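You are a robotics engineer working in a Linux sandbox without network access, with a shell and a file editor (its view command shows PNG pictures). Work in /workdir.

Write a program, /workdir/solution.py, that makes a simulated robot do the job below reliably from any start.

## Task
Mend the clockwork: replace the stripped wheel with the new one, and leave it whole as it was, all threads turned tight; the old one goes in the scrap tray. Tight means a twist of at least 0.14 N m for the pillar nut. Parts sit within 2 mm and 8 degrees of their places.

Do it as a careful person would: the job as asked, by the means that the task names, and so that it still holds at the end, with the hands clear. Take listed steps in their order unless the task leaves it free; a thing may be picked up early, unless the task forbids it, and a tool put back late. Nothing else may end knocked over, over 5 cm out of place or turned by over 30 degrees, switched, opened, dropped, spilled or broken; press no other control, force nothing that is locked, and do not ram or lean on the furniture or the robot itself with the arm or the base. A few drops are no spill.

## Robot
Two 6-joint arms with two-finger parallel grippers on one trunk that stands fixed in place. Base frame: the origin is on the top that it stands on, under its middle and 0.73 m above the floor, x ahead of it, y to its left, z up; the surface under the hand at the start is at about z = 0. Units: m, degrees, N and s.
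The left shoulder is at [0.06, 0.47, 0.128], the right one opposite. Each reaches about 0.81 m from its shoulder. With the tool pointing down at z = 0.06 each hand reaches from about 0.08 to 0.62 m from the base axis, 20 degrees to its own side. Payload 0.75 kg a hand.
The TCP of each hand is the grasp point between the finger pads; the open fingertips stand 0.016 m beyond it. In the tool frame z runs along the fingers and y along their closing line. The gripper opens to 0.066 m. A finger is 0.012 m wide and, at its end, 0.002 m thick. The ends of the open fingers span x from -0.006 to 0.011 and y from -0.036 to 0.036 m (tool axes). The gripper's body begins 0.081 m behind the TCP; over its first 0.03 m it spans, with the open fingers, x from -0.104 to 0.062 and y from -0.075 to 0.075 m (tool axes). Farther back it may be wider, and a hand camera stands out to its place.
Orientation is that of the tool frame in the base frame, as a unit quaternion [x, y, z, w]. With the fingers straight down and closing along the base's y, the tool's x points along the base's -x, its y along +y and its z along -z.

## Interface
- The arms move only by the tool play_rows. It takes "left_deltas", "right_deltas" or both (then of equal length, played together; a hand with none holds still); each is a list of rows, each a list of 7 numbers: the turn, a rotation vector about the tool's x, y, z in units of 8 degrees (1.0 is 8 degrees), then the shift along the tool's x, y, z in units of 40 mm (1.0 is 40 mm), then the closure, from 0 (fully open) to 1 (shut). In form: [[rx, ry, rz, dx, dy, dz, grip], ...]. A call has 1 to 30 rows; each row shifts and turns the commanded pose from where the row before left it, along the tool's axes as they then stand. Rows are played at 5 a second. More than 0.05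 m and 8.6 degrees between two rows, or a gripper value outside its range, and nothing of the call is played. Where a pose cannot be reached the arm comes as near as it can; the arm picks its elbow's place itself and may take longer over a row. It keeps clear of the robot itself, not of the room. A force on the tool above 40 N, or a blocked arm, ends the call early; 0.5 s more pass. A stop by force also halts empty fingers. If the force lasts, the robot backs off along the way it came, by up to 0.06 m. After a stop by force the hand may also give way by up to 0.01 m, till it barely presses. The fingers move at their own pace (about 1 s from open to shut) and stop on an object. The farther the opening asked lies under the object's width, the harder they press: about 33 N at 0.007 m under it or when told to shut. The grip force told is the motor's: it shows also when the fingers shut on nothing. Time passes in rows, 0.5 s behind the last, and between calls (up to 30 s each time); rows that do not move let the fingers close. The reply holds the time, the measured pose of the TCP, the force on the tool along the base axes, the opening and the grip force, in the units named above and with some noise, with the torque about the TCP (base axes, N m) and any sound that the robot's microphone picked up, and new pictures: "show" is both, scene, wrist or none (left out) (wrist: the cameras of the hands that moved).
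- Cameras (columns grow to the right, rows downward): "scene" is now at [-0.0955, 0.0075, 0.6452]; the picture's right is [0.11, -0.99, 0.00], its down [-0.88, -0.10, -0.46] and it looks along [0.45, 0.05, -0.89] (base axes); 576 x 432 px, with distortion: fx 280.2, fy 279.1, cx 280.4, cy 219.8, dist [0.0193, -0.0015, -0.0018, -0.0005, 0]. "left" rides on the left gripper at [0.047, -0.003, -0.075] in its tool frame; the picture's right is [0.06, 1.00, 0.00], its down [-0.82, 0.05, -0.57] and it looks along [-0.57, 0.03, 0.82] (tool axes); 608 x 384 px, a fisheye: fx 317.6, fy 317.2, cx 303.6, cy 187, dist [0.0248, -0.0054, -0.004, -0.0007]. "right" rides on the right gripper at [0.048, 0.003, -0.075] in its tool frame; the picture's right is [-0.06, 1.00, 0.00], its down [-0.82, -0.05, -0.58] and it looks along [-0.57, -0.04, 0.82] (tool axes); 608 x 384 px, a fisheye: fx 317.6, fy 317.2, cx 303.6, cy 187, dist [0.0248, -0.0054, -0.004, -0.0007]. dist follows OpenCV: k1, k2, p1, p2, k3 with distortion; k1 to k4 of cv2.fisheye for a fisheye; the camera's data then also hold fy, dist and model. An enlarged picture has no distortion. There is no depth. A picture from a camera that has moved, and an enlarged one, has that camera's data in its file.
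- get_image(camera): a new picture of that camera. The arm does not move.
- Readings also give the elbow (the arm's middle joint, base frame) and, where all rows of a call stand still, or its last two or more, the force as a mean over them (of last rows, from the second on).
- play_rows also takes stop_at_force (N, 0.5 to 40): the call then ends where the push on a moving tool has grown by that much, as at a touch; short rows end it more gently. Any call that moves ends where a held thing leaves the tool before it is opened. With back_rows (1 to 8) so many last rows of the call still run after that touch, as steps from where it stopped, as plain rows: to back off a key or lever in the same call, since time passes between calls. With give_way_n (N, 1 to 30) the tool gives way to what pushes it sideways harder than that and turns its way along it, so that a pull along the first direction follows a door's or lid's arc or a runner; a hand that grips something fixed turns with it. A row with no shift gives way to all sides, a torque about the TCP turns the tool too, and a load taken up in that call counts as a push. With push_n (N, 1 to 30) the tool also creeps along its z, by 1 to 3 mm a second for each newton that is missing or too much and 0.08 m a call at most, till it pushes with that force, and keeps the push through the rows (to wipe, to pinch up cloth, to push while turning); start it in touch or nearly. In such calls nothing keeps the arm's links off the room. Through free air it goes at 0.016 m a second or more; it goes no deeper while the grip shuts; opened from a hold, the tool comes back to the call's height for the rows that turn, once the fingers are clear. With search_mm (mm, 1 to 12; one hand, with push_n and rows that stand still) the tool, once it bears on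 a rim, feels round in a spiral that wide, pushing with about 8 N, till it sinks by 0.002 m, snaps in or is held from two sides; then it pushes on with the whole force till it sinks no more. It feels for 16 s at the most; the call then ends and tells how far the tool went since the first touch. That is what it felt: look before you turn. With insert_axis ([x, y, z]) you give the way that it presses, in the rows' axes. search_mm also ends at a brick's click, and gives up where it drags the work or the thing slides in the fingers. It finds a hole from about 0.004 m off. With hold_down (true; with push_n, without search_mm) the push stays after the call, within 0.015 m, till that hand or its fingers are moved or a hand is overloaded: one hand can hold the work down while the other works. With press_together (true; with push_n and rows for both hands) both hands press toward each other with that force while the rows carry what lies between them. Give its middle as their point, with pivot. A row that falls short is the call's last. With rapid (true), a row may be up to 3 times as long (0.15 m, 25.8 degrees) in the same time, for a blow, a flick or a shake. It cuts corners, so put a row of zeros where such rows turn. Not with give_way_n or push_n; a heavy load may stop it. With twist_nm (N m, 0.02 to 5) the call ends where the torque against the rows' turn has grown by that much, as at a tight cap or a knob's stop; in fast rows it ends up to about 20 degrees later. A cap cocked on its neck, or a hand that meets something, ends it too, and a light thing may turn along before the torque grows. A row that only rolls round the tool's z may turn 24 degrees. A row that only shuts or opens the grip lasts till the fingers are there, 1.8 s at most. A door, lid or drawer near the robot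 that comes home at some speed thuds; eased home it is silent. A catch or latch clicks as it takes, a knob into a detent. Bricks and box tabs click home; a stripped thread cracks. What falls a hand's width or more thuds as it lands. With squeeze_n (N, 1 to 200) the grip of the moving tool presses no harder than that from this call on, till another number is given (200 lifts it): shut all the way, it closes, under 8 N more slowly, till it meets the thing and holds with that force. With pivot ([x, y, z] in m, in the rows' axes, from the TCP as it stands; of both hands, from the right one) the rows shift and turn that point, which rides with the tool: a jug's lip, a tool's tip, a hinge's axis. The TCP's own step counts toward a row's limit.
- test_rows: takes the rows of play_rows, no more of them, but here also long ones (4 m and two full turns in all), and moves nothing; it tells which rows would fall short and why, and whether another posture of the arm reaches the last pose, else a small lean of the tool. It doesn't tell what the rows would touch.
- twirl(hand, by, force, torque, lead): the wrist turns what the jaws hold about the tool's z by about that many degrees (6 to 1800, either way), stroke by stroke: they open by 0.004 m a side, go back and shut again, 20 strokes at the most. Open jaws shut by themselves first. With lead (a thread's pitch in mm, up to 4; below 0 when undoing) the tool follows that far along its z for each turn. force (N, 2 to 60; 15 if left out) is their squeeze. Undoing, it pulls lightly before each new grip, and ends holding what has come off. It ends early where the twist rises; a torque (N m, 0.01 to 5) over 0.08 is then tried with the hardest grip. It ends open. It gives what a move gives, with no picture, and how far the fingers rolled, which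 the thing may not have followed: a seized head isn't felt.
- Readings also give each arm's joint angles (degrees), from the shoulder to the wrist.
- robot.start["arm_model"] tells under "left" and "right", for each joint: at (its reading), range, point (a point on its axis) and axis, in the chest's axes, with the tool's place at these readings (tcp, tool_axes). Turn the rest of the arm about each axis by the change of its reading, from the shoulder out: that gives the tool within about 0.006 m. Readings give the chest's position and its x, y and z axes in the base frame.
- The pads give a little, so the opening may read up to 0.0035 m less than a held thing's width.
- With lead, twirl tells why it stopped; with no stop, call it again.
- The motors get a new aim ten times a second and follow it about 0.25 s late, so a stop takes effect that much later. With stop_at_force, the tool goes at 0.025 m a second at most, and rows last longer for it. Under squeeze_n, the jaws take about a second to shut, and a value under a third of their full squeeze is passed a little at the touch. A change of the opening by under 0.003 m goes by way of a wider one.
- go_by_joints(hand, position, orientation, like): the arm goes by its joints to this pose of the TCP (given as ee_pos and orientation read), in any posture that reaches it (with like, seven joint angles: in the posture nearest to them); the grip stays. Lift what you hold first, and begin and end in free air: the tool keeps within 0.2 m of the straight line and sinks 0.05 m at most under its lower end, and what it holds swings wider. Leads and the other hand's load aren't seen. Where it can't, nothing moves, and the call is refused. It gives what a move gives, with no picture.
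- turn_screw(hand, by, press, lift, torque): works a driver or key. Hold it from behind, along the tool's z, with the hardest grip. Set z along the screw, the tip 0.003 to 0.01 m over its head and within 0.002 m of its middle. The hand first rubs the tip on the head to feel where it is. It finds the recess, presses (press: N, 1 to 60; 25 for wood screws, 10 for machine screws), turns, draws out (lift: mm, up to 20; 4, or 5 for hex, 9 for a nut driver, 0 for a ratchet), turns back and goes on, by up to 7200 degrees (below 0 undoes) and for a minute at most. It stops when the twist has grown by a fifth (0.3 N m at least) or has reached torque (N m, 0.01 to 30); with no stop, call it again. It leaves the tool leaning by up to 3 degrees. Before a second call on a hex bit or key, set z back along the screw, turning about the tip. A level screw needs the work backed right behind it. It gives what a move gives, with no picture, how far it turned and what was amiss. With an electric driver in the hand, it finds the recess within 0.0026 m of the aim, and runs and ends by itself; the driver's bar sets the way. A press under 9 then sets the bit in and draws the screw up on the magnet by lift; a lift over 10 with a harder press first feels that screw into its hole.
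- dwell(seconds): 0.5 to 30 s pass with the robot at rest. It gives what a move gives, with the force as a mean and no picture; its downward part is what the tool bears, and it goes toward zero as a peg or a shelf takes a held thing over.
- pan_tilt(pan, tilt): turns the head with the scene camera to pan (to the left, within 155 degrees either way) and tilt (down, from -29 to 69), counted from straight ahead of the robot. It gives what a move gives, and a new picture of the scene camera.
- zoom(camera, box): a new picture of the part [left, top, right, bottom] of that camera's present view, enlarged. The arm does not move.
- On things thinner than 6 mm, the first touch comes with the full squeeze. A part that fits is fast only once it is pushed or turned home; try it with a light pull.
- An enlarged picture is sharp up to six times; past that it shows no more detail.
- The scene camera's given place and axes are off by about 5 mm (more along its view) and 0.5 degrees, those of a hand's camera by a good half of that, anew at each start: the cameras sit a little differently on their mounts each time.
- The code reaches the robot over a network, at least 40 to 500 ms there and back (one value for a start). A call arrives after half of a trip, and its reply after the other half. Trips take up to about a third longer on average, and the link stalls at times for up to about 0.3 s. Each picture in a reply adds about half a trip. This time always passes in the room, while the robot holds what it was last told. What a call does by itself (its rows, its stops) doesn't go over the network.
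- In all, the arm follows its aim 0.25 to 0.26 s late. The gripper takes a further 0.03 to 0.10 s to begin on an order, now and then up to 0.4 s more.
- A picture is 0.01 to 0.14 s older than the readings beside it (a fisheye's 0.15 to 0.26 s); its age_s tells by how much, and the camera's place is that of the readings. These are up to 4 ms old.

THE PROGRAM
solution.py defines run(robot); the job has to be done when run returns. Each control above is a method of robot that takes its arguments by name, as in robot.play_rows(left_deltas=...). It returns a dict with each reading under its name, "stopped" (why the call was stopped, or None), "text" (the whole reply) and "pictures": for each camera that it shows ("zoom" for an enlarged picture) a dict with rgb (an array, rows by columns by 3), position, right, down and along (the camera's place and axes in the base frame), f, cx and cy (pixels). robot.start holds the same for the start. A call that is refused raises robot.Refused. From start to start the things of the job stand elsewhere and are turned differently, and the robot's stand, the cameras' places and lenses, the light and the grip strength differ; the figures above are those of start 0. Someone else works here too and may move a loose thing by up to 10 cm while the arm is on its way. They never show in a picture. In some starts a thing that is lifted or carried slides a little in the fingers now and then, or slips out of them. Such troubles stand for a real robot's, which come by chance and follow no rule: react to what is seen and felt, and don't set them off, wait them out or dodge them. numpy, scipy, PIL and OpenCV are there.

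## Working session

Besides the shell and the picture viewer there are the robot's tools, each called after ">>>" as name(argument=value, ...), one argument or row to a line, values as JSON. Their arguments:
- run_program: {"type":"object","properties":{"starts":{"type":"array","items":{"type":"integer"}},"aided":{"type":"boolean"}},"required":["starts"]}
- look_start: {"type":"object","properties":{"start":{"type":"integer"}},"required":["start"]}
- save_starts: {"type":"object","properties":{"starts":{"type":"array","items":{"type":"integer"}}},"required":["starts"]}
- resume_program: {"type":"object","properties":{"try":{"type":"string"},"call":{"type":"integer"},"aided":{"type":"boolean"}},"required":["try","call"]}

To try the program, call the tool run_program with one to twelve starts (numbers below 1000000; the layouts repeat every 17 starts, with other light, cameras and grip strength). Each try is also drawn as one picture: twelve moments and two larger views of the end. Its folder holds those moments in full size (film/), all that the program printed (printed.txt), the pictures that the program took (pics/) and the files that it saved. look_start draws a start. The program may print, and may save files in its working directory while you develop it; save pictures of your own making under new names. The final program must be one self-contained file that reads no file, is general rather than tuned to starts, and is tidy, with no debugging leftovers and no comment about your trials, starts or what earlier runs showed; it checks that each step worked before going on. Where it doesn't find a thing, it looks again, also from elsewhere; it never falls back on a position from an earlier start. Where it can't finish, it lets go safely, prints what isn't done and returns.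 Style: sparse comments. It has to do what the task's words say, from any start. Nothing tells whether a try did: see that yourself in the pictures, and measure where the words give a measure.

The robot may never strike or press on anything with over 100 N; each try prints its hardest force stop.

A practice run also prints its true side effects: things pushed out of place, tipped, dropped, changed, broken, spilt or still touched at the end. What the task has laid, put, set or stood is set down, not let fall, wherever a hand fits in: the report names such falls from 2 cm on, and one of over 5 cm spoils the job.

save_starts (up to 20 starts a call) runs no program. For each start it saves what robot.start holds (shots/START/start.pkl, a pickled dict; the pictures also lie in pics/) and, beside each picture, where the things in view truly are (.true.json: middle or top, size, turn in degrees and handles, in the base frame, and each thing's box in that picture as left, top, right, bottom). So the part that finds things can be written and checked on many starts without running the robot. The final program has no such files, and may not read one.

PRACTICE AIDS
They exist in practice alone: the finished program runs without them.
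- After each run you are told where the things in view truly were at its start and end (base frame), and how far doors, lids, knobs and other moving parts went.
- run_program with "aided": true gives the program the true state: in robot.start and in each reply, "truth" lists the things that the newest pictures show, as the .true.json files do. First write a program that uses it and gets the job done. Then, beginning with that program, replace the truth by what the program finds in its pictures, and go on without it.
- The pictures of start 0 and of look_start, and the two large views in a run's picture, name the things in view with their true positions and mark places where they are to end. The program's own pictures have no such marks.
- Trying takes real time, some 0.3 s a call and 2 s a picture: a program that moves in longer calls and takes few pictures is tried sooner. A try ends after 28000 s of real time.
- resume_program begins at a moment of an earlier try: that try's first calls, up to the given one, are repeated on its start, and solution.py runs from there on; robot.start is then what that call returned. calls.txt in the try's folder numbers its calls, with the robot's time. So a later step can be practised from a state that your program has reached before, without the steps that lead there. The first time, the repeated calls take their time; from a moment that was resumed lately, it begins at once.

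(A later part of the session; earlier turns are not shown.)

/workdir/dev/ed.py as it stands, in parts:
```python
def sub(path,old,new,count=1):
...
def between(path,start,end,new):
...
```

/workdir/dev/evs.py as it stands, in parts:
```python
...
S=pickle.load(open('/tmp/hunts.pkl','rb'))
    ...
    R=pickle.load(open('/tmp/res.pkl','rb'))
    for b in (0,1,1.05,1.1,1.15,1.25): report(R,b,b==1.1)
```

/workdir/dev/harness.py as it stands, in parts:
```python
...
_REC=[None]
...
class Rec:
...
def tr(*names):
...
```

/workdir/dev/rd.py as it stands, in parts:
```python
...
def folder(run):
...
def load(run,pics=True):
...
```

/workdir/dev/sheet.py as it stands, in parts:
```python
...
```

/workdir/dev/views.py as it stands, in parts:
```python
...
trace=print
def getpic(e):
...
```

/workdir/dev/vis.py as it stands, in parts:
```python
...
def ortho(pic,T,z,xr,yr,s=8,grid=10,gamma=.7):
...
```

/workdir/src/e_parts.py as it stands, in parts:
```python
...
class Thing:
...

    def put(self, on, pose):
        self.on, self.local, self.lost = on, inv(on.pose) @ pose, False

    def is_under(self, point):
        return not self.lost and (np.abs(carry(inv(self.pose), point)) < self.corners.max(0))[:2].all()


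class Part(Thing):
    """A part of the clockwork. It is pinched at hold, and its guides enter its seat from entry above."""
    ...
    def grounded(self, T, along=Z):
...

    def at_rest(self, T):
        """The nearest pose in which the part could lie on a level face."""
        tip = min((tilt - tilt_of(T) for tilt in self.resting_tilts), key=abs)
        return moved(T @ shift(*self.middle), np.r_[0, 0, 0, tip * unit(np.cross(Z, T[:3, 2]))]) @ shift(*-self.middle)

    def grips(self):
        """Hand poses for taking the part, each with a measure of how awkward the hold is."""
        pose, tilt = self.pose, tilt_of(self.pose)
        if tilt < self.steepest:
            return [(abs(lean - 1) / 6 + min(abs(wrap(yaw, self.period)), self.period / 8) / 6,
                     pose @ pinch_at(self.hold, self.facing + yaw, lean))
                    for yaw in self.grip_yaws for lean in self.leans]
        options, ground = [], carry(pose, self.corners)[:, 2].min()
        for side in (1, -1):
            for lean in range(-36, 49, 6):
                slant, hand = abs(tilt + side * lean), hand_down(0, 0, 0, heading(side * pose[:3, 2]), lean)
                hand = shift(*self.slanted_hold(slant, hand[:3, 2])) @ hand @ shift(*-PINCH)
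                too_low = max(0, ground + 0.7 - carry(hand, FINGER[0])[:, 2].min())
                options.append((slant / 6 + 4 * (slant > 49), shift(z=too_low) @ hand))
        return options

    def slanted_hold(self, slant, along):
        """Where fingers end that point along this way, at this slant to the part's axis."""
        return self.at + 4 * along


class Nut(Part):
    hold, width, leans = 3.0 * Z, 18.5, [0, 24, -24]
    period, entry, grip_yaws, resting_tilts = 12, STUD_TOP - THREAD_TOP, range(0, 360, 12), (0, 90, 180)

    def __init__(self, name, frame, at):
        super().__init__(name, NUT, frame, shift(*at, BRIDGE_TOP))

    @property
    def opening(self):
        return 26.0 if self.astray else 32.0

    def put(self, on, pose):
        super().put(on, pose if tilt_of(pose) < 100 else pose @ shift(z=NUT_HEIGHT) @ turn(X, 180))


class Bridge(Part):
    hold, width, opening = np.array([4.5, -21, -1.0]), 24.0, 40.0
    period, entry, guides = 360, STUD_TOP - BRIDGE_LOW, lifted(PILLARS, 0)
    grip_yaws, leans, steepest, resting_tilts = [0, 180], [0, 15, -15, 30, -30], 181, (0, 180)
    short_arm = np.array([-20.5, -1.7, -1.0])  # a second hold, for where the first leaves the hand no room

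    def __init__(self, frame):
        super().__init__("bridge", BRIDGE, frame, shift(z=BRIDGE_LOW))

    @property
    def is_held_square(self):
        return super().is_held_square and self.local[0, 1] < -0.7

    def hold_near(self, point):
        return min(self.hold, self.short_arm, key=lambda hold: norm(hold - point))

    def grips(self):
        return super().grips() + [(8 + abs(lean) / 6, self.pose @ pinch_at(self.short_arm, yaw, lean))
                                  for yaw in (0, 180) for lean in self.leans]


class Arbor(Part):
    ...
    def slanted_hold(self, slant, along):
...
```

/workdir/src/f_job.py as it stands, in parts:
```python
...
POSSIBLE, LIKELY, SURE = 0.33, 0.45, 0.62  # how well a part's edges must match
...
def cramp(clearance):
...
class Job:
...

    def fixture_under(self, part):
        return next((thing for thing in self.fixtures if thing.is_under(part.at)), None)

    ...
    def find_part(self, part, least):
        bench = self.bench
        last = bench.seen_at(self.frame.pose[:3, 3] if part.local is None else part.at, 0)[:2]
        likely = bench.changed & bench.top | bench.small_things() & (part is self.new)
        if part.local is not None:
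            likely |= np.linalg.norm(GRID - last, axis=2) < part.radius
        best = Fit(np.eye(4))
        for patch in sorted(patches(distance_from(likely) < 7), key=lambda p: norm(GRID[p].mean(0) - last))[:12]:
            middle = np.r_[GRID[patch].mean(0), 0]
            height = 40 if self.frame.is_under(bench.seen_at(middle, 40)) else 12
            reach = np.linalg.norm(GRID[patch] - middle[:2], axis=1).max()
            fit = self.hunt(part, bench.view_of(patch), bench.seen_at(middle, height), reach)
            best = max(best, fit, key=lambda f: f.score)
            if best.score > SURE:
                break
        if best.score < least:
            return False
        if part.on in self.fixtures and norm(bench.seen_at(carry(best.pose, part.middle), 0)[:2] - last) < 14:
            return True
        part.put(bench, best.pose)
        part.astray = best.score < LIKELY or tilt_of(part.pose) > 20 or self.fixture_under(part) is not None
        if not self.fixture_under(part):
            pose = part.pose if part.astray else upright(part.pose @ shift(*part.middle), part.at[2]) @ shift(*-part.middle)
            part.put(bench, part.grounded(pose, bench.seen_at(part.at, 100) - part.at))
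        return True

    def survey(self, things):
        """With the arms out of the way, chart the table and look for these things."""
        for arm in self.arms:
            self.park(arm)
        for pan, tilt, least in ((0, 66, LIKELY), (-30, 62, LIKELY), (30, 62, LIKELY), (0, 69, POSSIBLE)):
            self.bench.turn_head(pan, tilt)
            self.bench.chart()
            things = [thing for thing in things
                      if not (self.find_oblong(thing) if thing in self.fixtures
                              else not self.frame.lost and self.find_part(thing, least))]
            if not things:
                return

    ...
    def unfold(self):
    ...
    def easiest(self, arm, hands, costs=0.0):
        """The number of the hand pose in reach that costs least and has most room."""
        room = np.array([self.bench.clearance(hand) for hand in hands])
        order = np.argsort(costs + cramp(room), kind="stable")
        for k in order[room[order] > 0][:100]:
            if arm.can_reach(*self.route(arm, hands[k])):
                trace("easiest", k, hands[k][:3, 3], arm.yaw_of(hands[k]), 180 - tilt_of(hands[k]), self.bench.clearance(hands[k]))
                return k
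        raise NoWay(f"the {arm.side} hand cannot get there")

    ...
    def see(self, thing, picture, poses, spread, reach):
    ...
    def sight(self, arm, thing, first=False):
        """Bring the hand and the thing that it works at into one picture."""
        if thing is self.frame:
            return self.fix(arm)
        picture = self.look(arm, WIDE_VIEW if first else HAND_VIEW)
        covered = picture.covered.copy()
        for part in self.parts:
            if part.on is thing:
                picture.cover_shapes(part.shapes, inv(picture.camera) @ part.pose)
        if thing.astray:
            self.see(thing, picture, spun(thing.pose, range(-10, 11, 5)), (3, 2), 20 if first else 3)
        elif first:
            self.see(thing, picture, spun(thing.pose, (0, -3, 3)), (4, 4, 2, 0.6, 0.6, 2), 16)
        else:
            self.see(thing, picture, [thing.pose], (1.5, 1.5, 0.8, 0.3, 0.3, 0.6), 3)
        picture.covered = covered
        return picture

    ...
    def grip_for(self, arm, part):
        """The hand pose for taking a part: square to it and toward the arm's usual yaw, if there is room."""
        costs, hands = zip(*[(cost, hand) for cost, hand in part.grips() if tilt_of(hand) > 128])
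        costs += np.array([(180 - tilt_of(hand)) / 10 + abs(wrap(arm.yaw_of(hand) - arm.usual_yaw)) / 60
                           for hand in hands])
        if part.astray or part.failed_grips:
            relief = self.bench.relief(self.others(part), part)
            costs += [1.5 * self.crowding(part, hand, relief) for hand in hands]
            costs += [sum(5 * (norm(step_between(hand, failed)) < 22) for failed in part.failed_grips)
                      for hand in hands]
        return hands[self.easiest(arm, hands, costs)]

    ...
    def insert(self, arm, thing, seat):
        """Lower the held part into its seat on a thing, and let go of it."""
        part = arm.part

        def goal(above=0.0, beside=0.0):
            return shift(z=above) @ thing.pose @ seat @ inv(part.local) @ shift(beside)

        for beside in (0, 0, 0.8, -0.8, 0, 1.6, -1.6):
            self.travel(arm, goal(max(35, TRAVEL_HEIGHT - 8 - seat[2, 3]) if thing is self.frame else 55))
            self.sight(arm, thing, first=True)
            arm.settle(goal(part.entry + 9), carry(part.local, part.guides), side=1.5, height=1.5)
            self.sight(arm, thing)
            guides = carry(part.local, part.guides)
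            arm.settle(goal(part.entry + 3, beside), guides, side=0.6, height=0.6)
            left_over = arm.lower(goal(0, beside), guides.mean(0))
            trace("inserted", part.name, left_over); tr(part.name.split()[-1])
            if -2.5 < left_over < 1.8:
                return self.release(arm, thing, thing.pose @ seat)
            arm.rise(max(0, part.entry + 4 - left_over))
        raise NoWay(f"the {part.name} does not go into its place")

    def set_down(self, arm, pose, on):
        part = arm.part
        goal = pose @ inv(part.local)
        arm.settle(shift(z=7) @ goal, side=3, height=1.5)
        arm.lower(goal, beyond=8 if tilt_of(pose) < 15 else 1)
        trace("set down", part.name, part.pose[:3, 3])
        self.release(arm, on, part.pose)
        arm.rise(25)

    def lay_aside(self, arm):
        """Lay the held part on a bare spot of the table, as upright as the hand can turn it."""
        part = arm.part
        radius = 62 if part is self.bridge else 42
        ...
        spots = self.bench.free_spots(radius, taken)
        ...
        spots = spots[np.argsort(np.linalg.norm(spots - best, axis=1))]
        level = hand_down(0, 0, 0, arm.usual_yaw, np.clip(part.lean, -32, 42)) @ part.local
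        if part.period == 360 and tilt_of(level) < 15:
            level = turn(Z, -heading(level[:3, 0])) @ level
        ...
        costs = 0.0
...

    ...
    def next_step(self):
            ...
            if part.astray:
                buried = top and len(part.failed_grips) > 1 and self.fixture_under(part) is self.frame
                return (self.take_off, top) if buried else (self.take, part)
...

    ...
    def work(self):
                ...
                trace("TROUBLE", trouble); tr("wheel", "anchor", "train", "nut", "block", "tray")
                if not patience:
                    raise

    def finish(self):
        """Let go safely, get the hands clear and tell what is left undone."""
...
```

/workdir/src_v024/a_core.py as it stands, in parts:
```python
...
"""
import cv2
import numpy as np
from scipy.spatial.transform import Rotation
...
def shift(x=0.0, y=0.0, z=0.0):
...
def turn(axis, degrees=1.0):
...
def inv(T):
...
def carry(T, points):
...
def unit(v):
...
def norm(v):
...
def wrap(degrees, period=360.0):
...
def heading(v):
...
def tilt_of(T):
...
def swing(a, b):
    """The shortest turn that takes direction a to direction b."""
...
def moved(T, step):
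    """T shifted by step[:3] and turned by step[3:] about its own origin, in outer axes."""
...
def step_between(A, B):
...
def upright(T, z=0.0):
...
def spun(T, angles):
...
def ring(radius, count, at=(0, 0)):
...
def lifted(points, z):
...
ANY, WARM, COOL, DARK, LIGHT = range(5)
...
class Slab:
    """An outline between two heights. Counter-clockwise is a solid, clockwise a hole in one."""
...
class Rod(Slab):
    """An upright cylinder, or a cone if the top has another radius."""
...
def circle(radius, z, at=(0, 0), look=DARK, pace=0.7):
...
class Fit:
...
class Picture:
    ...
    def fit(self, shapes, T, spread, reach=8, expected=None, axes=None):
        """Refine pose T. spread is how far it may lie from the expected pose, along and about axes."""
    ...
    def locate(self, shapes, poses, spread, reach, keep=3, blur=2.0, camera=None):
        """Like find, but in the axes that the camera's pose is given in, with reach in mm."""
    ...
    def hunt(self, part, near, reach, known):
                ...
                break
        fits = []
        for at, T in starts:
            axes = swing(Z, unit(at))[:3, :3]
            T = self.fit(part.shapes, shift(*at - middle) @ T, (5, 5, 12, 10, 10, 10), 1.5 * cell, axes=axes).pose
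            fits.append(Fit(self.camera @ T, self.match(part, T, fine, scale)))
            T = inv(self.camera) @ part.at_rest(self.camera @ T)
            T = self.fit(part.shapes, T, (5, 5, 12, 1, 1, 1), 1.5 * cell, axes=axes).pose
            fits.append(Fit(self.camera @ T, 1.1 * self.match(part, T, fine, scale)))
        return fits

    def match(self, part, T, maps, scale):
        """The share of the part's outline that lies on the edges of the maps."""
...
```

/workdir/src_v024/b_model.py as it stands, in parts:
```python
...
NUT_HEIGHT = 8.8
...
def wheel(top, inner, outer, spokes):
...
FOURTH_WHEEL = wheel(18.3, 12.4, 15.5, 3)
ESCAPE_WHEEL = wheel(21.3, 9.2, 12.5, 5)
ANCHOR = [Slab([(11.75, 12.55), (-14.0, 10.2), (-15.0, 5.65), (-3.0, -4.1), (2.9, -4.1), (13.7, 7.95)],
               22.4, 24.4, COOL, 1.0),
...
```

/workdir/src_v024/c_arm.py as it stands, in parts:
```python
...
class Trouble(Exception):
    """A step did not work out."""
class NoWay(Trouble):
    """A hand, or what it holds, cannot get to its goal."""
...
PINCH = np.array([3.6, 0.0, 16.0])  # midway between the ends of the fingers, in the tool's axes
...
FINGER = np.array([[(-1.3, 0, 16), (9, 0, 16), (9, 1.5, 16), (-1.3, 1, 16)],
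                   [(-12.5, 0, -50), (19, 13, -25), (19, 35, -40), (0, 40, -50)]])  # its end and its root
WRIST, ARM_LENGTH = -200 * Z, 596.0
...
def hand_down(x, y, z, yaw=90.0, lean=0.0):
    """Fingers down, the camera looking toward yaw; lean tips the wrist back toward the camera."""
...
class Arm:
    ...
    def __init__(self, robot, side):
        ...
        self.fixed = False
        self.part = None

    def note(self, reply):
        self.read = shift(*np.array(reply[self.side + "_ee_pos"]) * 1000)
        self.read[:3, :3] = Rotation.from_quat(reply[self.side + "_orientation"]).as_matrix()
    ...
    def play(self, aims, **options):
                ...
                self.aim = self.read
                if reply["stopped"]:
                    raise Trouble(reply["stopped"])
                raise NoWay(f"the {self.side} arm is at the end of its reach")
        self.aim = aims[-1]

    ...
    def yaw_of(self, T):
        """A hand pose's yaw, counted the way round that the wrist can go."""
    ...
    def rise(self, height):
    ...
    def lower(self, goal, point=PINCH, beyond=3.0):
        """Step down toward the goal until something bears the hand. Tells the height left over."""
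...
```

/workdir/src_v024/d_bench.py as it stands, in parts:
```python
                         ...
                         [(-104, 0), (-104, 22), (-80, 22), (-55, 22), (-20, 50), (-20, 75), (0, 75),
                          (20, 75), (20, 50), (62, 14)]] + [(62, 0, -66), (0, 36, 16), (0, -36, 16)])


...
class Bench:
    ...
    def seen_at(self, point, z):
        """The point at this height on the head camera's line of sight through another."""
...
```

View /workdir/pics/a.png

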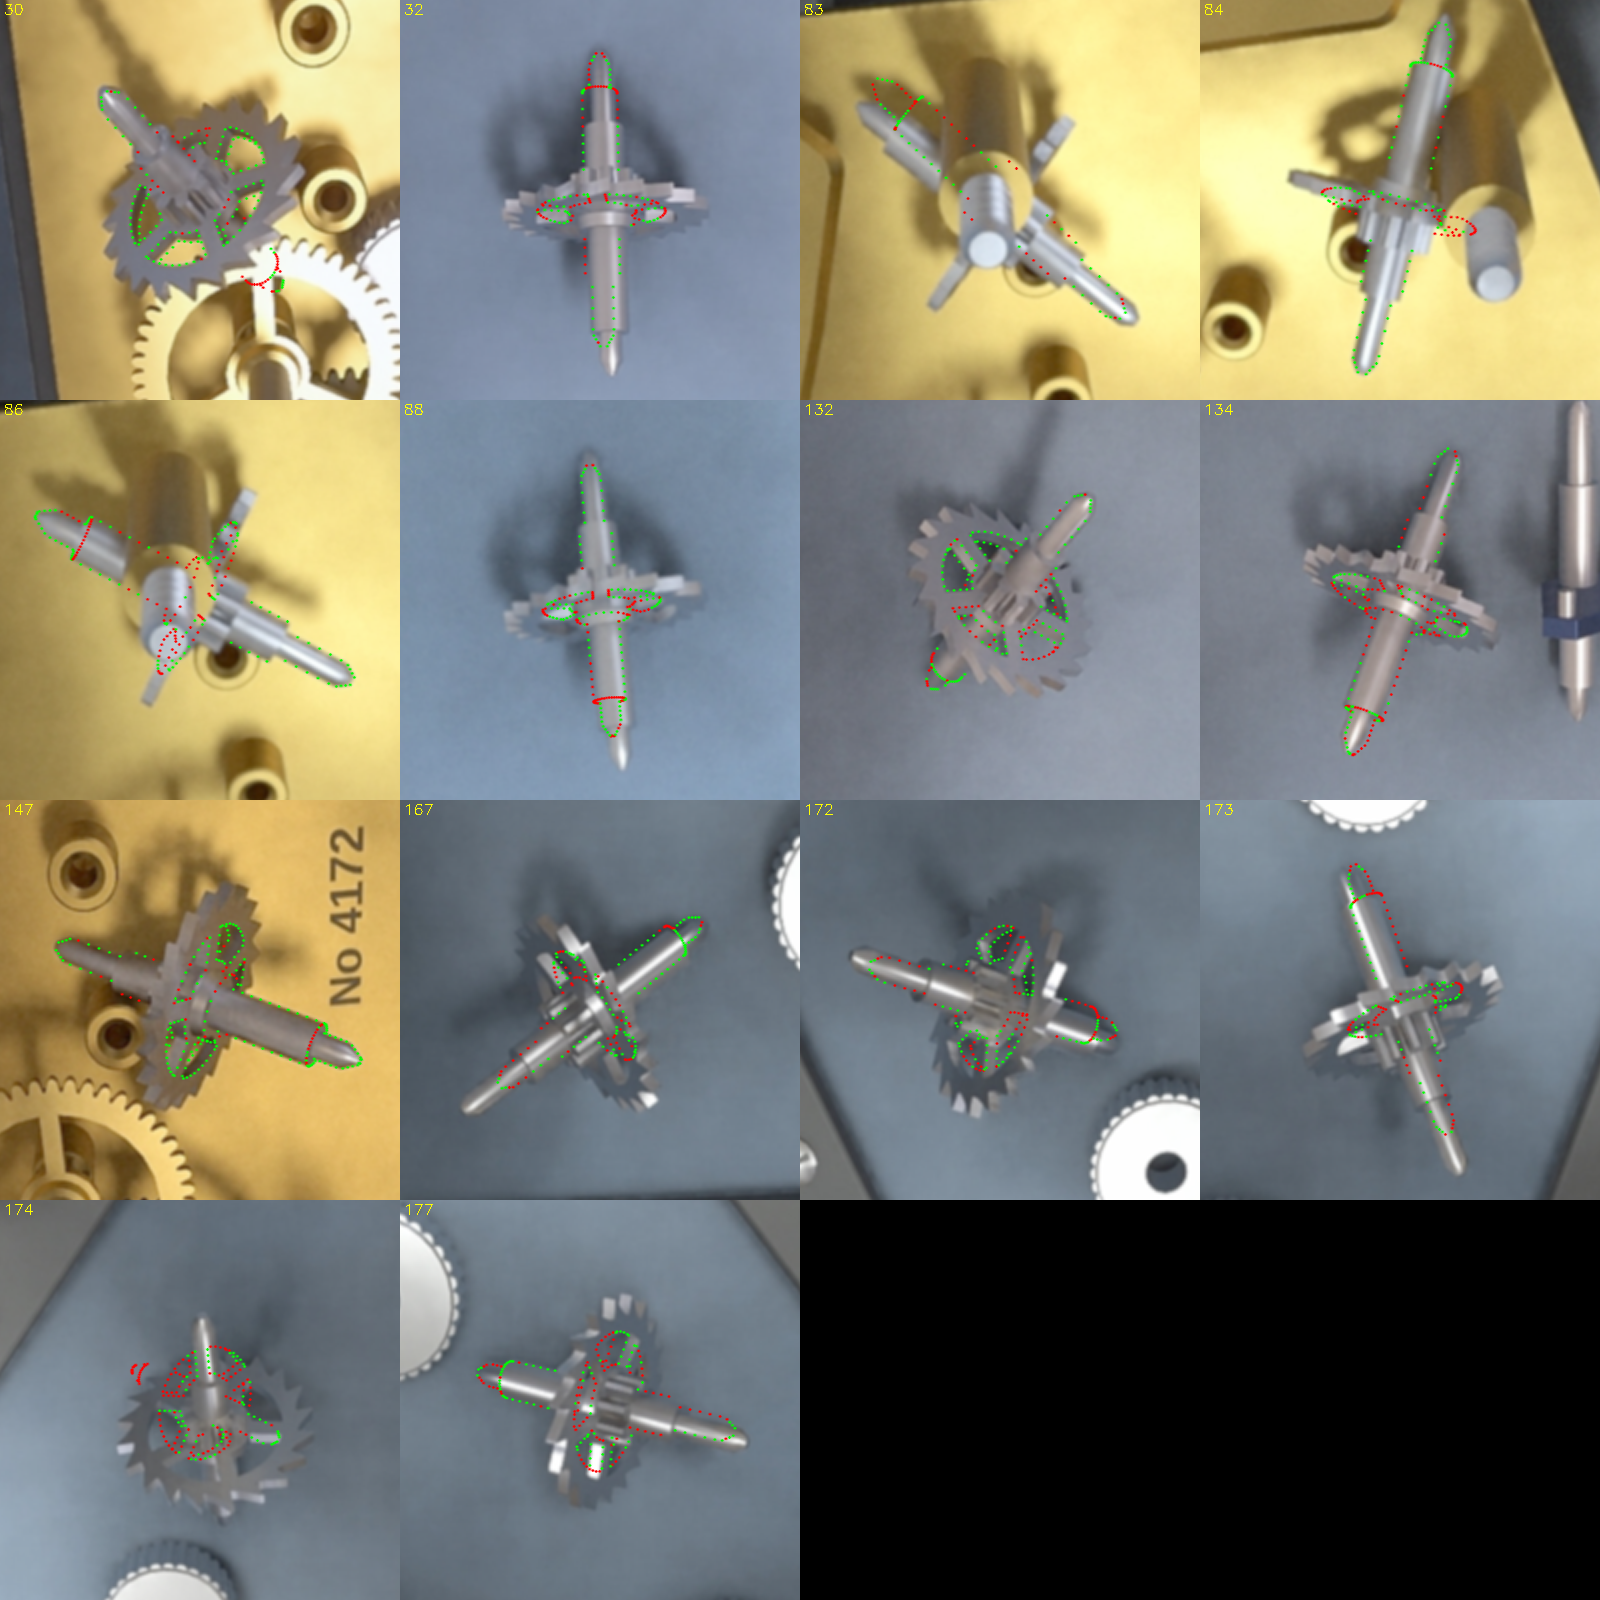

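```bash
cd /workdir/dev && cat > p7.py <<'EOF'
from ed import *
between('a_core.py','''        fits = []
        for at, T in starts:''','''    def match(self''','''        fits = []
        for at, T in starts:
            axes = swing(Z, unit(at))[:3, :3]
            T = self.fit(part.shapes, shift(*at - middle) @ T, (5, 5, 12, 10, 10, 10), 1.5 * cell, axes=axes).pose
            for pose, play, worth in (self.camera @ T, 5, 1.0), (part.at_rest(self.camera @ T), 1, 1.1):
                T = inv(self.camera) @ part.above_ground(pose, self.camera[:3, 3])
                T = self.fit(part.shapes, T, (5, 5, 1.5, play, play, play), 1.5 * cell, axes=axes).pose
                fits.append(Fit(self.camera @ T, worth * self.match(part, T, fine, scale)))
        return fits

''')
sub('e_parts.py','''    def at_rest(self, T):''','''    def above_ground(self, T, eye):
        """One view tells depth poorly: a pose under the table is drawn up along the line of sight."""
        return max(T, self.grounded(T, eye - carry(T, self.middle)), key=lambda pose: pose[2, 3])

    def at_rest(self, T):''')
EOF
sed -i 's/for b in (0,1,1.05,1.1,1.15,1.25): report(R,b,b==1.1)/report(R,1,len(sys.argv)>1); print("dz hand",np.sort([round(max(fs,key=lambda r:r[0])[3]) for k,(t,fs) in zip(S,R) if t and not k["head"]]))/' evs.py
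time python3 evs.py; cp /tmp/res.pkl /tmp/res0.pkl
```

```text
HEAD 1 bad 9
HAND 1 bad 6
dz hand [-41 -37 -34 -34 -22 -20 -19 -16 -12 -10  -7  -7  -7  -4  -4  -4  -4  -3  -3  -3  -3  -2  -2  -2  -2  -2  -2  -2  -2  -2  -2  -1  -1  -1  -1  -1  -1  -1  -1  -1  -1  -1  -1  -1  -1  -1  -1  -1  -1
  -1  -1  -1  -1  -1  -1   0   0   0   0   0   0   0   0   0   0   0   0   0   0   0   1   2]
real	5m42.421s
user	10m22.834s
sys	0m2.115s
```

```bash
cd /workdir/dev && python3 p7.py && time python3 evs.py; python3 evs.py x | cut -c1-900
```

```text
HEAD 1 bad 10
HAND 1 bad 6
dz hand [-9 -3 -3 -2 -2 -2 -2 -2 -2 -2 -2 -2 -2 -2 -2 -2 -1 -1 -1 -1 -1 -1 -1 -1 -1 -1 -1 -1 -1 -1 -1 -1 -1 -1 -1 -1 -1 -1 -1 -1 -1 -1 -1  0  0  0  0  0  0  0  0  0  0  0  0  0  0  0  0  0  0  0  1  1  1  1
  1  1  1  2 10 16]
  nut false [0.24, 0.24, 0.31, 0.51] true 0.60 0.62 0.57 0.74 0.71 0.72 0.67 0.66 0.63 #108:0.55(t+27|0.48) 0.69 0.78 0.75 0.59
  bridge false [] true 0.79 0.66 0.77 0.61
  anchor false [0.22, 0.23, 0.32, 0.36] true 0.73 0.72 0.65 0.51 0.48 0.48 0.63 0.74 0.71 0.74 0.71 0.63 0.70 0.72 0.68 0.55
  wheel false [0.35, 0.42, 0.44, 0.44] true 0.65 0.65 #29:0.45(t-45|0.40) #31:0.42(t+60|0.32) 0.73 0.77 0.75 0.58 #85:0.38(t+20|0.18) 0.50 0.50 0.63 0.65 0.52 0.86 0.64 #133:0.51(t+21|0.48) 0.65 0.69 0.67 0.62 0.65 0.83 0.61 0.85 0.56 0.72 0.70 0.95 0.80 0.65 #165:0.45(t-60|0.42) #166:0.50(t-60|0.48) #168:0.42(t+13|0.42) #169:0.41(t-60|0.39) 0.44 0.43 #175:0.43(t-59|0.41) 0.45 0.94 0.82 0.64
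HEAD 1 bad 10
  nut false [] true 0.57 0.63 0.53 #17:0.26(far|0.16) 0.61 0.64 0.52 0.55 0.65 0.63 0.69 0.70 0.57 0.72 0.59 0.63 0.60 0.74 0.74
  bridge false [] true 0.87 0.73 0.69 0.77 0.68
  anchor false [] true 0.75 0.72 0.53 0.67 0.55 0.60 0.56 0.62 0.58 0.56 0.72 0.70 0.66 0.63 0.58
  wheel false [] true 0.80 0.74 0.62 0.42 #83:0.31(t+14|0.28) 0.49 #86:0.36(t-9|0.27) #88:0.37(t+32|0.33) 0.68 0.77 0.76 0.68 0.65 0.47 0.65 0.73 0.66 0.68 0.61 0.66 0.67 0.63 0.73 0.76 0.69 0.73 #167:0.39(t-70|0.37) 0.40 0.38 #174:0.27(t-119|0.20) 0.35 0.74 0.62
HAND 1 bad 6
dz hand [-9 -3 -3 -2 -2 -2 -2 -2 -2 -2 -2 -2 -2 -2 -2 -2 -1 -1 -1 -1 -1 -1 -1 -1 -1 -1 -1 -1 -1 -1 -1 -1 -1 -1 -1 -1 -1 -1 -1 -1 -1 -1 -1  0  0  0  0  0  0  0  0  0  0  0  0  0  0  0  0  0  0  0  1  1  1  1
  1  1  1  2 10 16]
real	6m27.491s
user	11m47.702s
sys	0m2.234s
```

```bash
cd /workdir/dev && grep -n "see escape" ../runs/025_start53/trace.txt | cut -c1-150; cat > t33.py <<'EOF'
from views import *
from vis import draw,ortho
import re
ims=[]
for run in ('25:53','25:51'):
    L=load(run,False)
    for l in open(folder(run)+'/trace.txt'):
        if 'see escape' in l:
            n=int(l.split()[0][1:-1]); pos=np.array(l.split('[')[3].split(']')[0].split(),float); h=float(l.split()[-1])
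            if pos[2]>14 or len(ims)>3: continue
            p=getpic([e for e in L if e['n']==n][0])
            f=p.locate(ESCAPE_WHEEL,[shift(*pos)@turn(Z,h)],(.6,.6,.6,5,5,6),1.5)
            print(n,f.score); ims.append(ortho(p,inv(p.camera)@f.pose,21.3,(-16,16),(-16,16),s=22,grid=4,gamma=1))
cv2.imwrite('../pics/a.png',np.vstack([np.hstack(ims[:2]),np.hstack(ims[2:4])])[...,::-1])
EOF
python3 t33.py
```

```text
275:[279] see escape wheel 0.68 [-0.22  0.17  0.05  0.5   0.64  0.06] [173.3  -77.91  19.25] 0.81 0.10
315:[311] see escape wheel 0.66 [-0.03  0.14 -0.03  0.2  -0.1   0.17] [ 165.24 -282.84    8.  ] 0.11 -0.01
795:[684] see escape wheel 0.67 [-0.13  0.05 -0.02 -0.06  0.03  0.06] [ 165.38 -283.71    8.19] 0.27 0.65
839:[722] see escape wheel 0.68 [-0.09 -0.09 -0.06 -0.73  0.15 -0.68] [173.57 -77.98  19.14] 0.75 -1.35
311 0.6604803624827995
684 0.6676206598934618
311 0.611725915919973Traceback (most recent call last):
  File "/workdir/dev/t33.py", line 14, in <module>
    cv2.imwrite('../pics/a.png',np.vstack([np.hstack(ims[:2]),np.hstack(ims[2:4])])[...,::-1])
                                ~~~~~~~~~^^^^^^^^^^^^^^^^^^^^^^^^^^^^^^^^^^^^^^^^^^
    return _nx.concatenate(arrs, 0, dtype=dtype, casting=casting)
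           ~~~~~~~~~~~~~~~^^^^^^^^^^^^^^^^^^^^^^^^^^^^^^^^^^^^^^^
ValueError: all the input array dimensions except for the concatenation axis must match exactly, but along dimension 1, the array at index 0 has size 1408 and the array at index 1 has size 704
```

```bash
cd /workdir/dev && sed -i 's/np.vstack(\[np.hstack(ims\[:2\]),np.hstack(ims\[2:4\])\])/np.hstack(ims[1:3])/' t33.py && python3 t33.py
```

```text
311 0.6604803624827995
684 0.6676206598934618
311 0.611725915919973
```

View /workdir/pics/a.png

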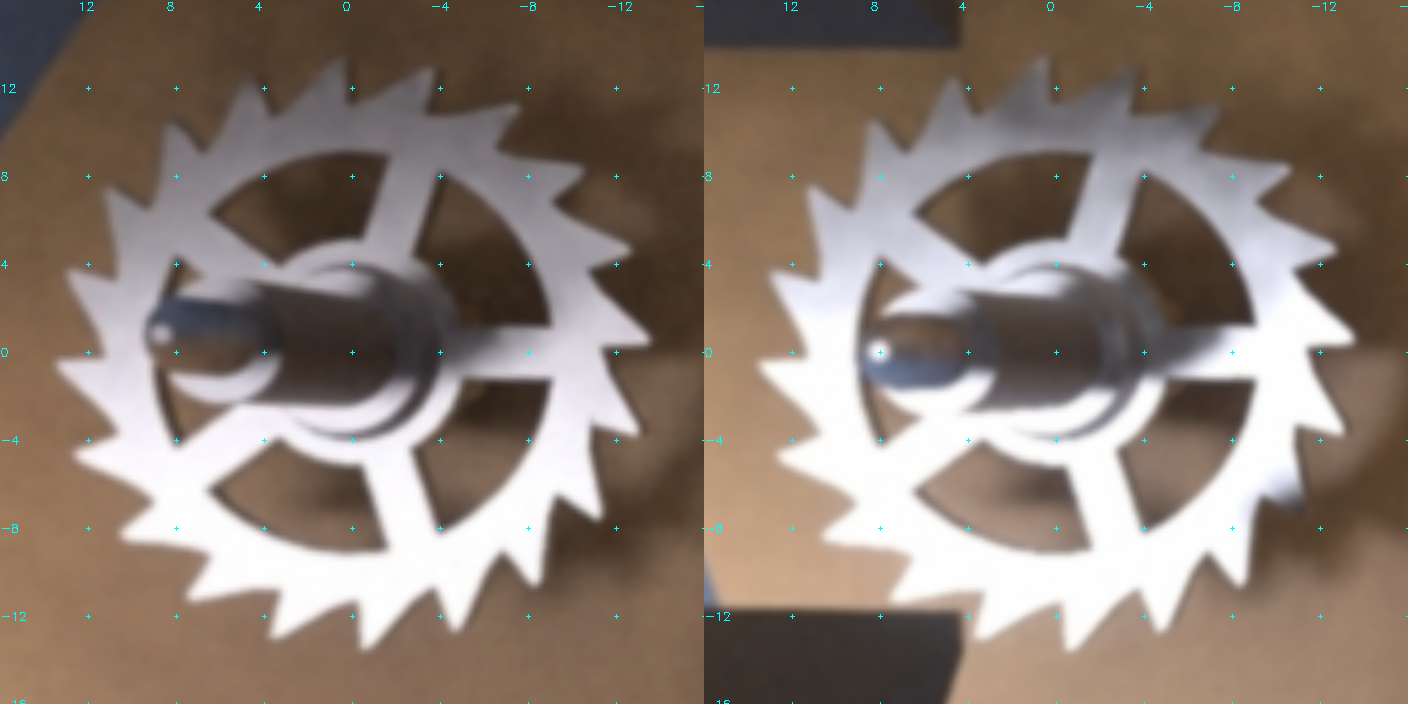

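```bash
cd /workdir/dev && cat > t34.py <<'EOF'
from evs import *
import evs
I=[i for i,k in enumerate(S) if 'escape' in k['part']]
base=list(ESCAPE_WHEEL)
teeth=np.array([carry(turn(Z,a+da),r*X)[:2] for a in range(0,360,18) for r,da in ((11.3,0.5),(13.5,2))])
V={'teeth':base+[Slab(teeth,19.3,21.3,hides=False)],'teeth2':base+[Slab(teeth,19.3,21.3,pace=2.1,hides=False)],
   'teeth+pin':base+[Slab(teeth,19.3,21.3,hides=False),Rod(3.9,14.3,19.3,rim=False),circle(2.5,10,look=ANY)],'base':base}
for name,sh in V.items():
    TH['escape wheel'].shapes=sh
    R=mp.Pool(2).map(one,I)
    for head in (True,False):
        out=[];fl=[]
        for i,(there,fs) in zip(I,R):
            if S[i]['head']!=head: continue
            fs=sorted(fs,key=lambda r:-r[0]); b=fs[0]; good=[r for r in fs if r[1]<(22 if head else 16) and abs(r[2])<9]
            if not there: fl.append(round(b[0],2)); continue
            out.append('%.2f'%b[0] if good and good[0] is b else '#%d:%.2f(%s|%s)'%(i,b[0],'t%+d'%b[2] if b[1]<22 else 'far','%.2f'%good[0][0] if good else '-'))
        print(name,'head' if head else 'hand',fl,*out,flush=True)
EOF
python3 t34.py
```

```text
teeth head [0.19] 0.47 0.33 0.56 0.48 0.51 0.58 0.50 0.60 0.42 0.52 #168:0.43(t-58|0.40) 0.45 0.47 #171:0.40(t-13|0.37) #175:0.48(t-59|0.43) 0.41
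teeth hand [] 0.63 0.40 0.50 0.45 0.49 0.45 0.55 0.46 0.60 0.49 0.58 0.50 0.26 0.52
teeth2 head [0.2] 0.42 0.50 0.55 0.36 0.50 0.59 0.52 0.59 #165:0.43(t-59|0.40) #166:0.50(t-20|0.46) #168:0.44(t-59|0.39) 0.46 0.48 0.40 0.44 0.42
teeth2 hand [] 0.63 0.43 0.48 0.45 0.50 #88:0.35(t+24|0.33) 0.63 0.51 0.64 0.54 0.57 0.38 #174:0.24(t-41|0.23) 0.52
teeth+pin head [0.19] 0.46 0.33 0.56 0.47 0.51 0.57 0.48 0.60 #165:0.40(t-11|0.39) 0.51 0.42 0.46 0.48 #171:0.40(t-26|0.37) 0.46 0.45
teeth+pin hand [] 0.61 0.45 0.49 0.42 0.47 0.47 0.62 0.45 0.59 0.49 0.41 0.41 #174:0.23(t+9|0.22) 0.52
base head [0.18] #29:0.45(t-45|0.40) #31:0.42(t+60|0.32) 0.58 #85:0.38(t+20|0.18) 0.50 0.64 #133:0.51(t+21|0.48) 0.61 #165:0.45(t-60|0.42) #166:0.50(t-60|0.48) #168:0.42(t+13|0.42) #169:0.41(t-60|0.39) 0.44 0.43 #175:0.43(t-59|0.41) 0.45
base hand [] 0.62 0.42 #83:0.31(t+14|0.28) 0.49 #86:0.36(t-9|0.27) #88:0.37(t+32|0.33) 0.65 0.47 0.66 #167:0.39(t-70|0.37) 0.40 0.38 #174:0.27(t-119|0.20) 0.35
```

```bash
cd /workdir/dev && cat > p8.py <<'EOF'
from ed import *
sub('b_model.py','''ESCAPE_WHEEL = wheel(21.3, 9.2, 12.5, 5)
''','''ESCAPE_TEETH = [carry(turn(Z, tooth + a), r * X)[:2] for tooth in range(0, 360, 18) for r, a in ((11.3, 0.5), (13.5, 2))]
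ESCAPE_WHEEL = [*wheel(21.3, 9.2, 11.3, 5), Slab(ESCAPE_TEETH, 19.3, 21.3, hides=False)]
''')
sub('d_bench.py','''                          (20, 75), (20, 50), (62, 14)]] + [(62, 0, -66), (0, 36, 16), (0, -36, 16)])''',
'''                          (20, 75), (20, 50), (62, 14)]]
                        + [*lifted(ring(45, 8), -235), (62, 0, -66), (0, 36, 16), (0, -36, 16)])''')
sub('c_arm.py','''        self.part = None

''','''        self.part = None
        self.bumps = []  # where the wrist was when a move was blocked

''')
sub('c_arm.py','''                if reply["stopped"]:
                    raise Trouble(reply["stopped"])
                raise NoWay(f"the {self.side} arm is at the end of its reach")''','''                if not reply["stopped"]:
                    raise NoWay(f"the {self.side} arm is at the end of its reach")
                if not self.is_empty:
                    self.bumps.append(carry(self.pose, WRIST))
                raise Trouble(reply["stopped"])''')
sub('f_job.py','''        order = np.argsort(costs + cramp(room), kind="stable")''','''        bumps = [sum(norm((carry(hand, WRIST) - bump)[:2]) < 70 for bump in arm.bumps) for hand in hands]
        order = np.argsort(costs + cramp(room) + 10 * np.array(bumps), kind="stable")''')
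sub('f_job.py','''                if not patience:
                    raise''','''                if not patience or sum(len(arm.bumps) for arm in self.arms) > 3:
                    raise''')
sub('f_job.py','''        costs, hands = zip(*[(cost, hand) for cost, hand in part.grips() if tilt_of(hand) > 128])
        costs += np.array([(180 - tilt_of(hand)) / 10 + abs(wrap(arm.yaw_of(hand) - arm.usual_yaw)) / 60
                           for hand in hands])
''','''        grips = [(cost, hand) for cost, hand in part.grips() if tilt_of(hand) > 128]
        hands = [hand for _, hand in grips]
        costs = np.array([cost + (180 - tilt_of(hand)) / 10 + abs(wrap(arm.yaw_of(hand) - arm.usual_yaw)) / 60
                          for cost, hand in grips])
''')
sub('f_job.py','''            self.see(thing, picture, spun(thing.pose, range(-10, 11, 5)), (3, 2), 20 if first else 3)
''','''            self.see(thing, picture, spun(thing.pose, range(-10, 11, 5)), (3, 3, 1.5, 2, 2, 2), 20 if first else 3)
''')
sub('f_job.py','''            arm.rise(max(0, part.entry + 4 - left_over))
''','''            arm.rise(max(0, part.entry + 4 - left_over))
            if isinstance(part, Nut) and left_over < 0:
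                part.local = part.local @ Nut.OVER
                raise Trouble(f"the {part.name} slides over the thread, so it is upside down")
''')
sub('f_job.py','''        level = hand_down(0, 0, 0, arm.usual_yaw, np.clip(part.lean, -32, 42)) @ part.local
''','''        lean = np.clip(part.lean, -32, 42) if abs(part.lean) < 160 else wrap(part.lean, 180)
        level = hand_down(0, 0, 0, arm.usual_yaw, lean) @ part.local
''')
sub('f_job.py','''        arm.lower(goal, beyond=8 if tilt_of(pose) < 15 else 1)''','''        arm.lower(goal, beyond=1 if 15 < tilt_of(pose) < 165 else 8)''')
between('e_parts.py','''        options, ground = []''','''    def slanted_hold(self, slant, along):
        """Where''','''        options, ground = [], carry(pose, self.corners)[:, 2].min()
        skews = range(-165, 181, 15) if tilt > 170 else (0, 15, -15, 30, -30)
        for side, lean, skew in product((1, -1), range(-36, 49, 6), skews):
            slant, hand = abs(tilt + side * lean), hand_down(0, 0, 0, heading(side * pose[:3, 2]) + skew, lean)
            hand = shift(*self.slanted_hold(slant, hand[:3, 2])) @ hand @ shift(*-PINCH)
            too_low = max(0, ground + 0.7 - carry(hand, FINGER[0])[:, 2].min())
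            cost = slant / 6 + 4 * (slant > 49) + 20 * abs(hand[:3, 1] @ pose[:3, 2])
            options.append((cost, shift(z=too_low) @ hand))
        return options

''')
sub('a_core.py','import cv2\n','from itertools import product\n\nimport cv2\n')
between('e_parts.py','''    def put(self, on, pose):
        super().put(on, pose if''','''class Bridge''','''    def put(self, on, pose):
        """Both faces look alike, so the nut is taken to have turned the least, or tipped the way it moved."""
        up, tipped = self.pose[:3, 2], carry(pose, self.middle) - self.at
        up = up - 0.5 * Z * np.sign(tipped[:2] @ up[:2]) * (abs(up[2]) < 0.5 < abs(pose[2, 2]))
        super().put(on, pose if pose[:3, 2] @ up > 0 else pose @ self.OVER)


''')
sub('e_parts.py','''class Nut(Part):
''','''class Nut(Part):
    OVER = shift(z=NUT_HEIGHT) @ turn(X, 180)
''')
EOF
python3 p8.py && cat > t35.py <<'EOF'
from views import *
base=wheel(21.3, 9.2, 12.5, 5)
for run in ('25:53','25:51','24:44','24:50'):
    L={e['n']:e for e in load(run,False)}
    for l in open(folder(run)+'/trace.txt'):
        if 'see escape' in l:
            n=int(l.split()[0][1:-1]); pos=np.array(l.split('[')[3].split(']')[0].split(),float); h=float(l.split()[-1]); p=getpic(L[n])
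            leans = [np.eye(4)] + [turn((x, y, 0), 7) for x, y in ring(1, 6)]
            ps=[q for le in leans for q in spun(shift(*pos)@turn(Z,h+3.3)@le,np.arange(0,72,8)-36)]
            f,g=[p.locate(s,ps,(.6,.6,.6,5,5,6),1.5,5) for s in (base,ESCAPE_WHEEL)]
            print('see %.2f %.2f'%(f.score,g.score),step_between(f.pose,g.pose).round(1),'%.1f %.1f'%(tilt_of(f.pose),tilt_of(g.pose)))
        if 'held escape' in l:
            n=int(l.split()[0][1:-1]); e=L[n]; p=getpic(e); back=inv(p.mount)
            if n%3: continue
            f,g=[p.fit(s,back@e['note'][5],(0.8, 0.3, 0.4, 0.3, 0.7, 3), 8, axes=back[:3, :3]) for s in (base,ESCAPE_WHEEL)]
            print('held %.2f %.2f'%(f.score,g.score),step_between(p.mount@f.pose,p.mount@g.pose).round(1))
EOF
python3 t35.py
```

```text
see 0.68 0.72 [ 0.   0.1 -0.3  0.  -0.   0.2] 0.7 0.7
held 0.58 0.60 [-0.1 -0.   0.2 -0.  -0.  -0. ]
held 0.58 0.61 [-0.2 -0.   0.3 -0.  -0.1  0.2]
held 0.62 0.63 [-0.1  0.   0.1  0.  -0.2 -0.6]
see 0.66 0.68 [ 0.   0.1 -0.3 -0.   0.   0.2] 0.1 0.1
see 0.67 0.68 [-0.   0.1 -0.3 -0.   0.   0.2] 0.3 0.3
held 0.57 0.60 [-0.2  0.   0.3 -0.  -0.2 -0.1]
see 0.68 0.71 [ 0.   0.1 -0.3 -0.  -0.1  0.3] 0.6 0.6
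see 0.66 0.69 [ 0.   0.1 -0.2  0.1 -0.   0.4] 0.5 0.5
held 0.53 0.60 [-0.3 -0.   0.2  0.  -0.3 -0.2]
held 0.59 0.59 [-0.2  0.   0.1  0.  -0.2 -0.3]
held 0.57 0.55 [-0.3 -0.   0.2  0.  -0.3 -0.5]
see 0.61 0.63 [-0.   0.1 -0.1  0.1  0.1  0.3] 0.1 0.2
see 0.70 0.73 [-0.   0.1 -0.3  0.   0.   0.4] 0.4 0.4
held 0.57 0.62 [-0.1 -0.   0.4  0.   0.1 -0.6]
see 0.53 0.55 [-0.   0.2 -0.6  0.   0.   0.2] 0.4 0.4
see 0.54 0.55 [-0.   0.  -0.4 -0.2  0.   0.3] 1.8 2.0
see 0.69 0.72 [ 0.   0.1 -0.4 -0.   0.   0.1] 0.8 0.8
see 0.70 0.72 [-0.   0.1 -0.4 -0.1  0.   0.4] 0.5 0.6
held 0.61 0.59 [-0.1  0.   0.4 -0.   0.1 -0.2]
see 0.66 0.67 [ 0.   0.2 -0.5 -0.1  0.   0.2] 0.3 0.3
see 0.67 0.68 [ 0.   0.2 -0.6  0.  -0.   0.2] 0.7 0.8
held 0.60 0.65 [-0.2  0.   0.5 -0.   0.1 -0.1]
see 0.69 0.71 [-0.   0.1 -0.4 -0.   0.   0.3] 0.8 0.9
```

```bash
cd /workdir/dev && cat > p9.py <<'EOF'
from ed import *
sub('b_model.py','((11.3, 0.5), (13.5, 2))','((11.2, 0.5), (13.4, 2))')
sub('b_model.py','wheel(21.3, 9.2, 11.3, 5)','wheel(21.3, 9.2, 11.2, 5)')
sub('e_parts.py','if tilt > 170 else','if tilt > 160 else')
between('f_job.py','''        if part.on in self.fixtures and norm(''','''    def survey(''','''        at = carry(best.pose, part.middle)
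        if part.on in self.fixtures and norm(bench.seen_at(at, 0)[:2] - last) < 14:
            return True
        on_table, sight_line = not self.fixture_under(at), bench.seen_at(at, 100) - at
        part.put(bench, part.grounded(best.pose, sight_line) if on_table else best.pose)
        part.astray = best.score < LIKELY or tilt_of(part.pose) > 20 or not on_table
        if not part.astray:
            level = upright(part.pose @ shift(*part.middle), part.at[2]) @ shift(*-part.middle)
            part.put(bench, part.grounded(level, sight_line))
        return True

''')
sub('f_job.py','''    def fixture_under(self, part):
        return next((thing for thing in self.fixtures if thing.is_under(part.at)), None)''','''    def fixture_under(self, point):
        return next((thing for thing in self.fixtures if thing.is_under(point)), None)''')
sub('f_job.py','self.fixture_under(part) is self.frame','self.frame.is_under(part.at)')
EOF
python3 p9.py; grep -n "fixture_under" ../src/*.py; cat > e23.py <<'EOF'
class Dev(Job):
    stage=0
    def next_step(s):
        if s.stage==0:
            s.stage=1; s.old.on=s.tray; s.old.local=shift(z=4); s.parts.remove(s.old)
            s.new.on,s.new.local,s.new.seated=s.frame,s.new.home,True
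            s.bridge.seated=False; s.bridge_tried=True
        if s.stage==1 and not s.bridge_tried:
            s.stage=2
        if s.stage==2 and s.bridge.on is s.right: s.stage=3
        if s.stage==3 and s.bridge.seated:
            s.stage=4; n=s.nuts[0]; n.local=n.local@Nut.OVER; n.astray=True
        if s.stage==4 and s.nuts[0].seated:
            s.stage=5; s.nuts[1].seated=True; _F[0]=True
        if _REC[0].n>900: return None
        _J[0]=s; tr('nut','train')
        return Job.next_step(s)
    def see(s,thing,*a):
        Job.see(s,thing,*a)
        if thing is s.anchor and _F[0]: _F[0]=False; thing.local=thing.local@turn(Z,9)
_J=[None];_F=[False]
_gr=Bridge.grips
def _g(s):
    g=_gr(s)
    return g[10:] if _J[0].stage==2 else g
Bridge.grips=_g
def run(robot):
    rec=Rec(robot); j=Dev(rec); j.unfold(); j.work(); j.finish()
EOF
./mk.sh e23 && timeout 550 python3 replay.py 23:41 130 2>&1 | tail -5; grep "STEP\|TROUBLE" /tmp/rp/trace.txt
```

```text
../src/f_job.py:42:    def fixture_under(self, point):
../src/f_job.py:101:        on_table, sight_line = not self.fixture_under(at), bench.seen_at(at, 100) - at
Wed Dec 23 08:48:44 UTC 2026
[17] === STEP 0 take_off far nut
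[92] === STEP 1 put_away far nut
[107] === STEP 2 take_off near nut
```

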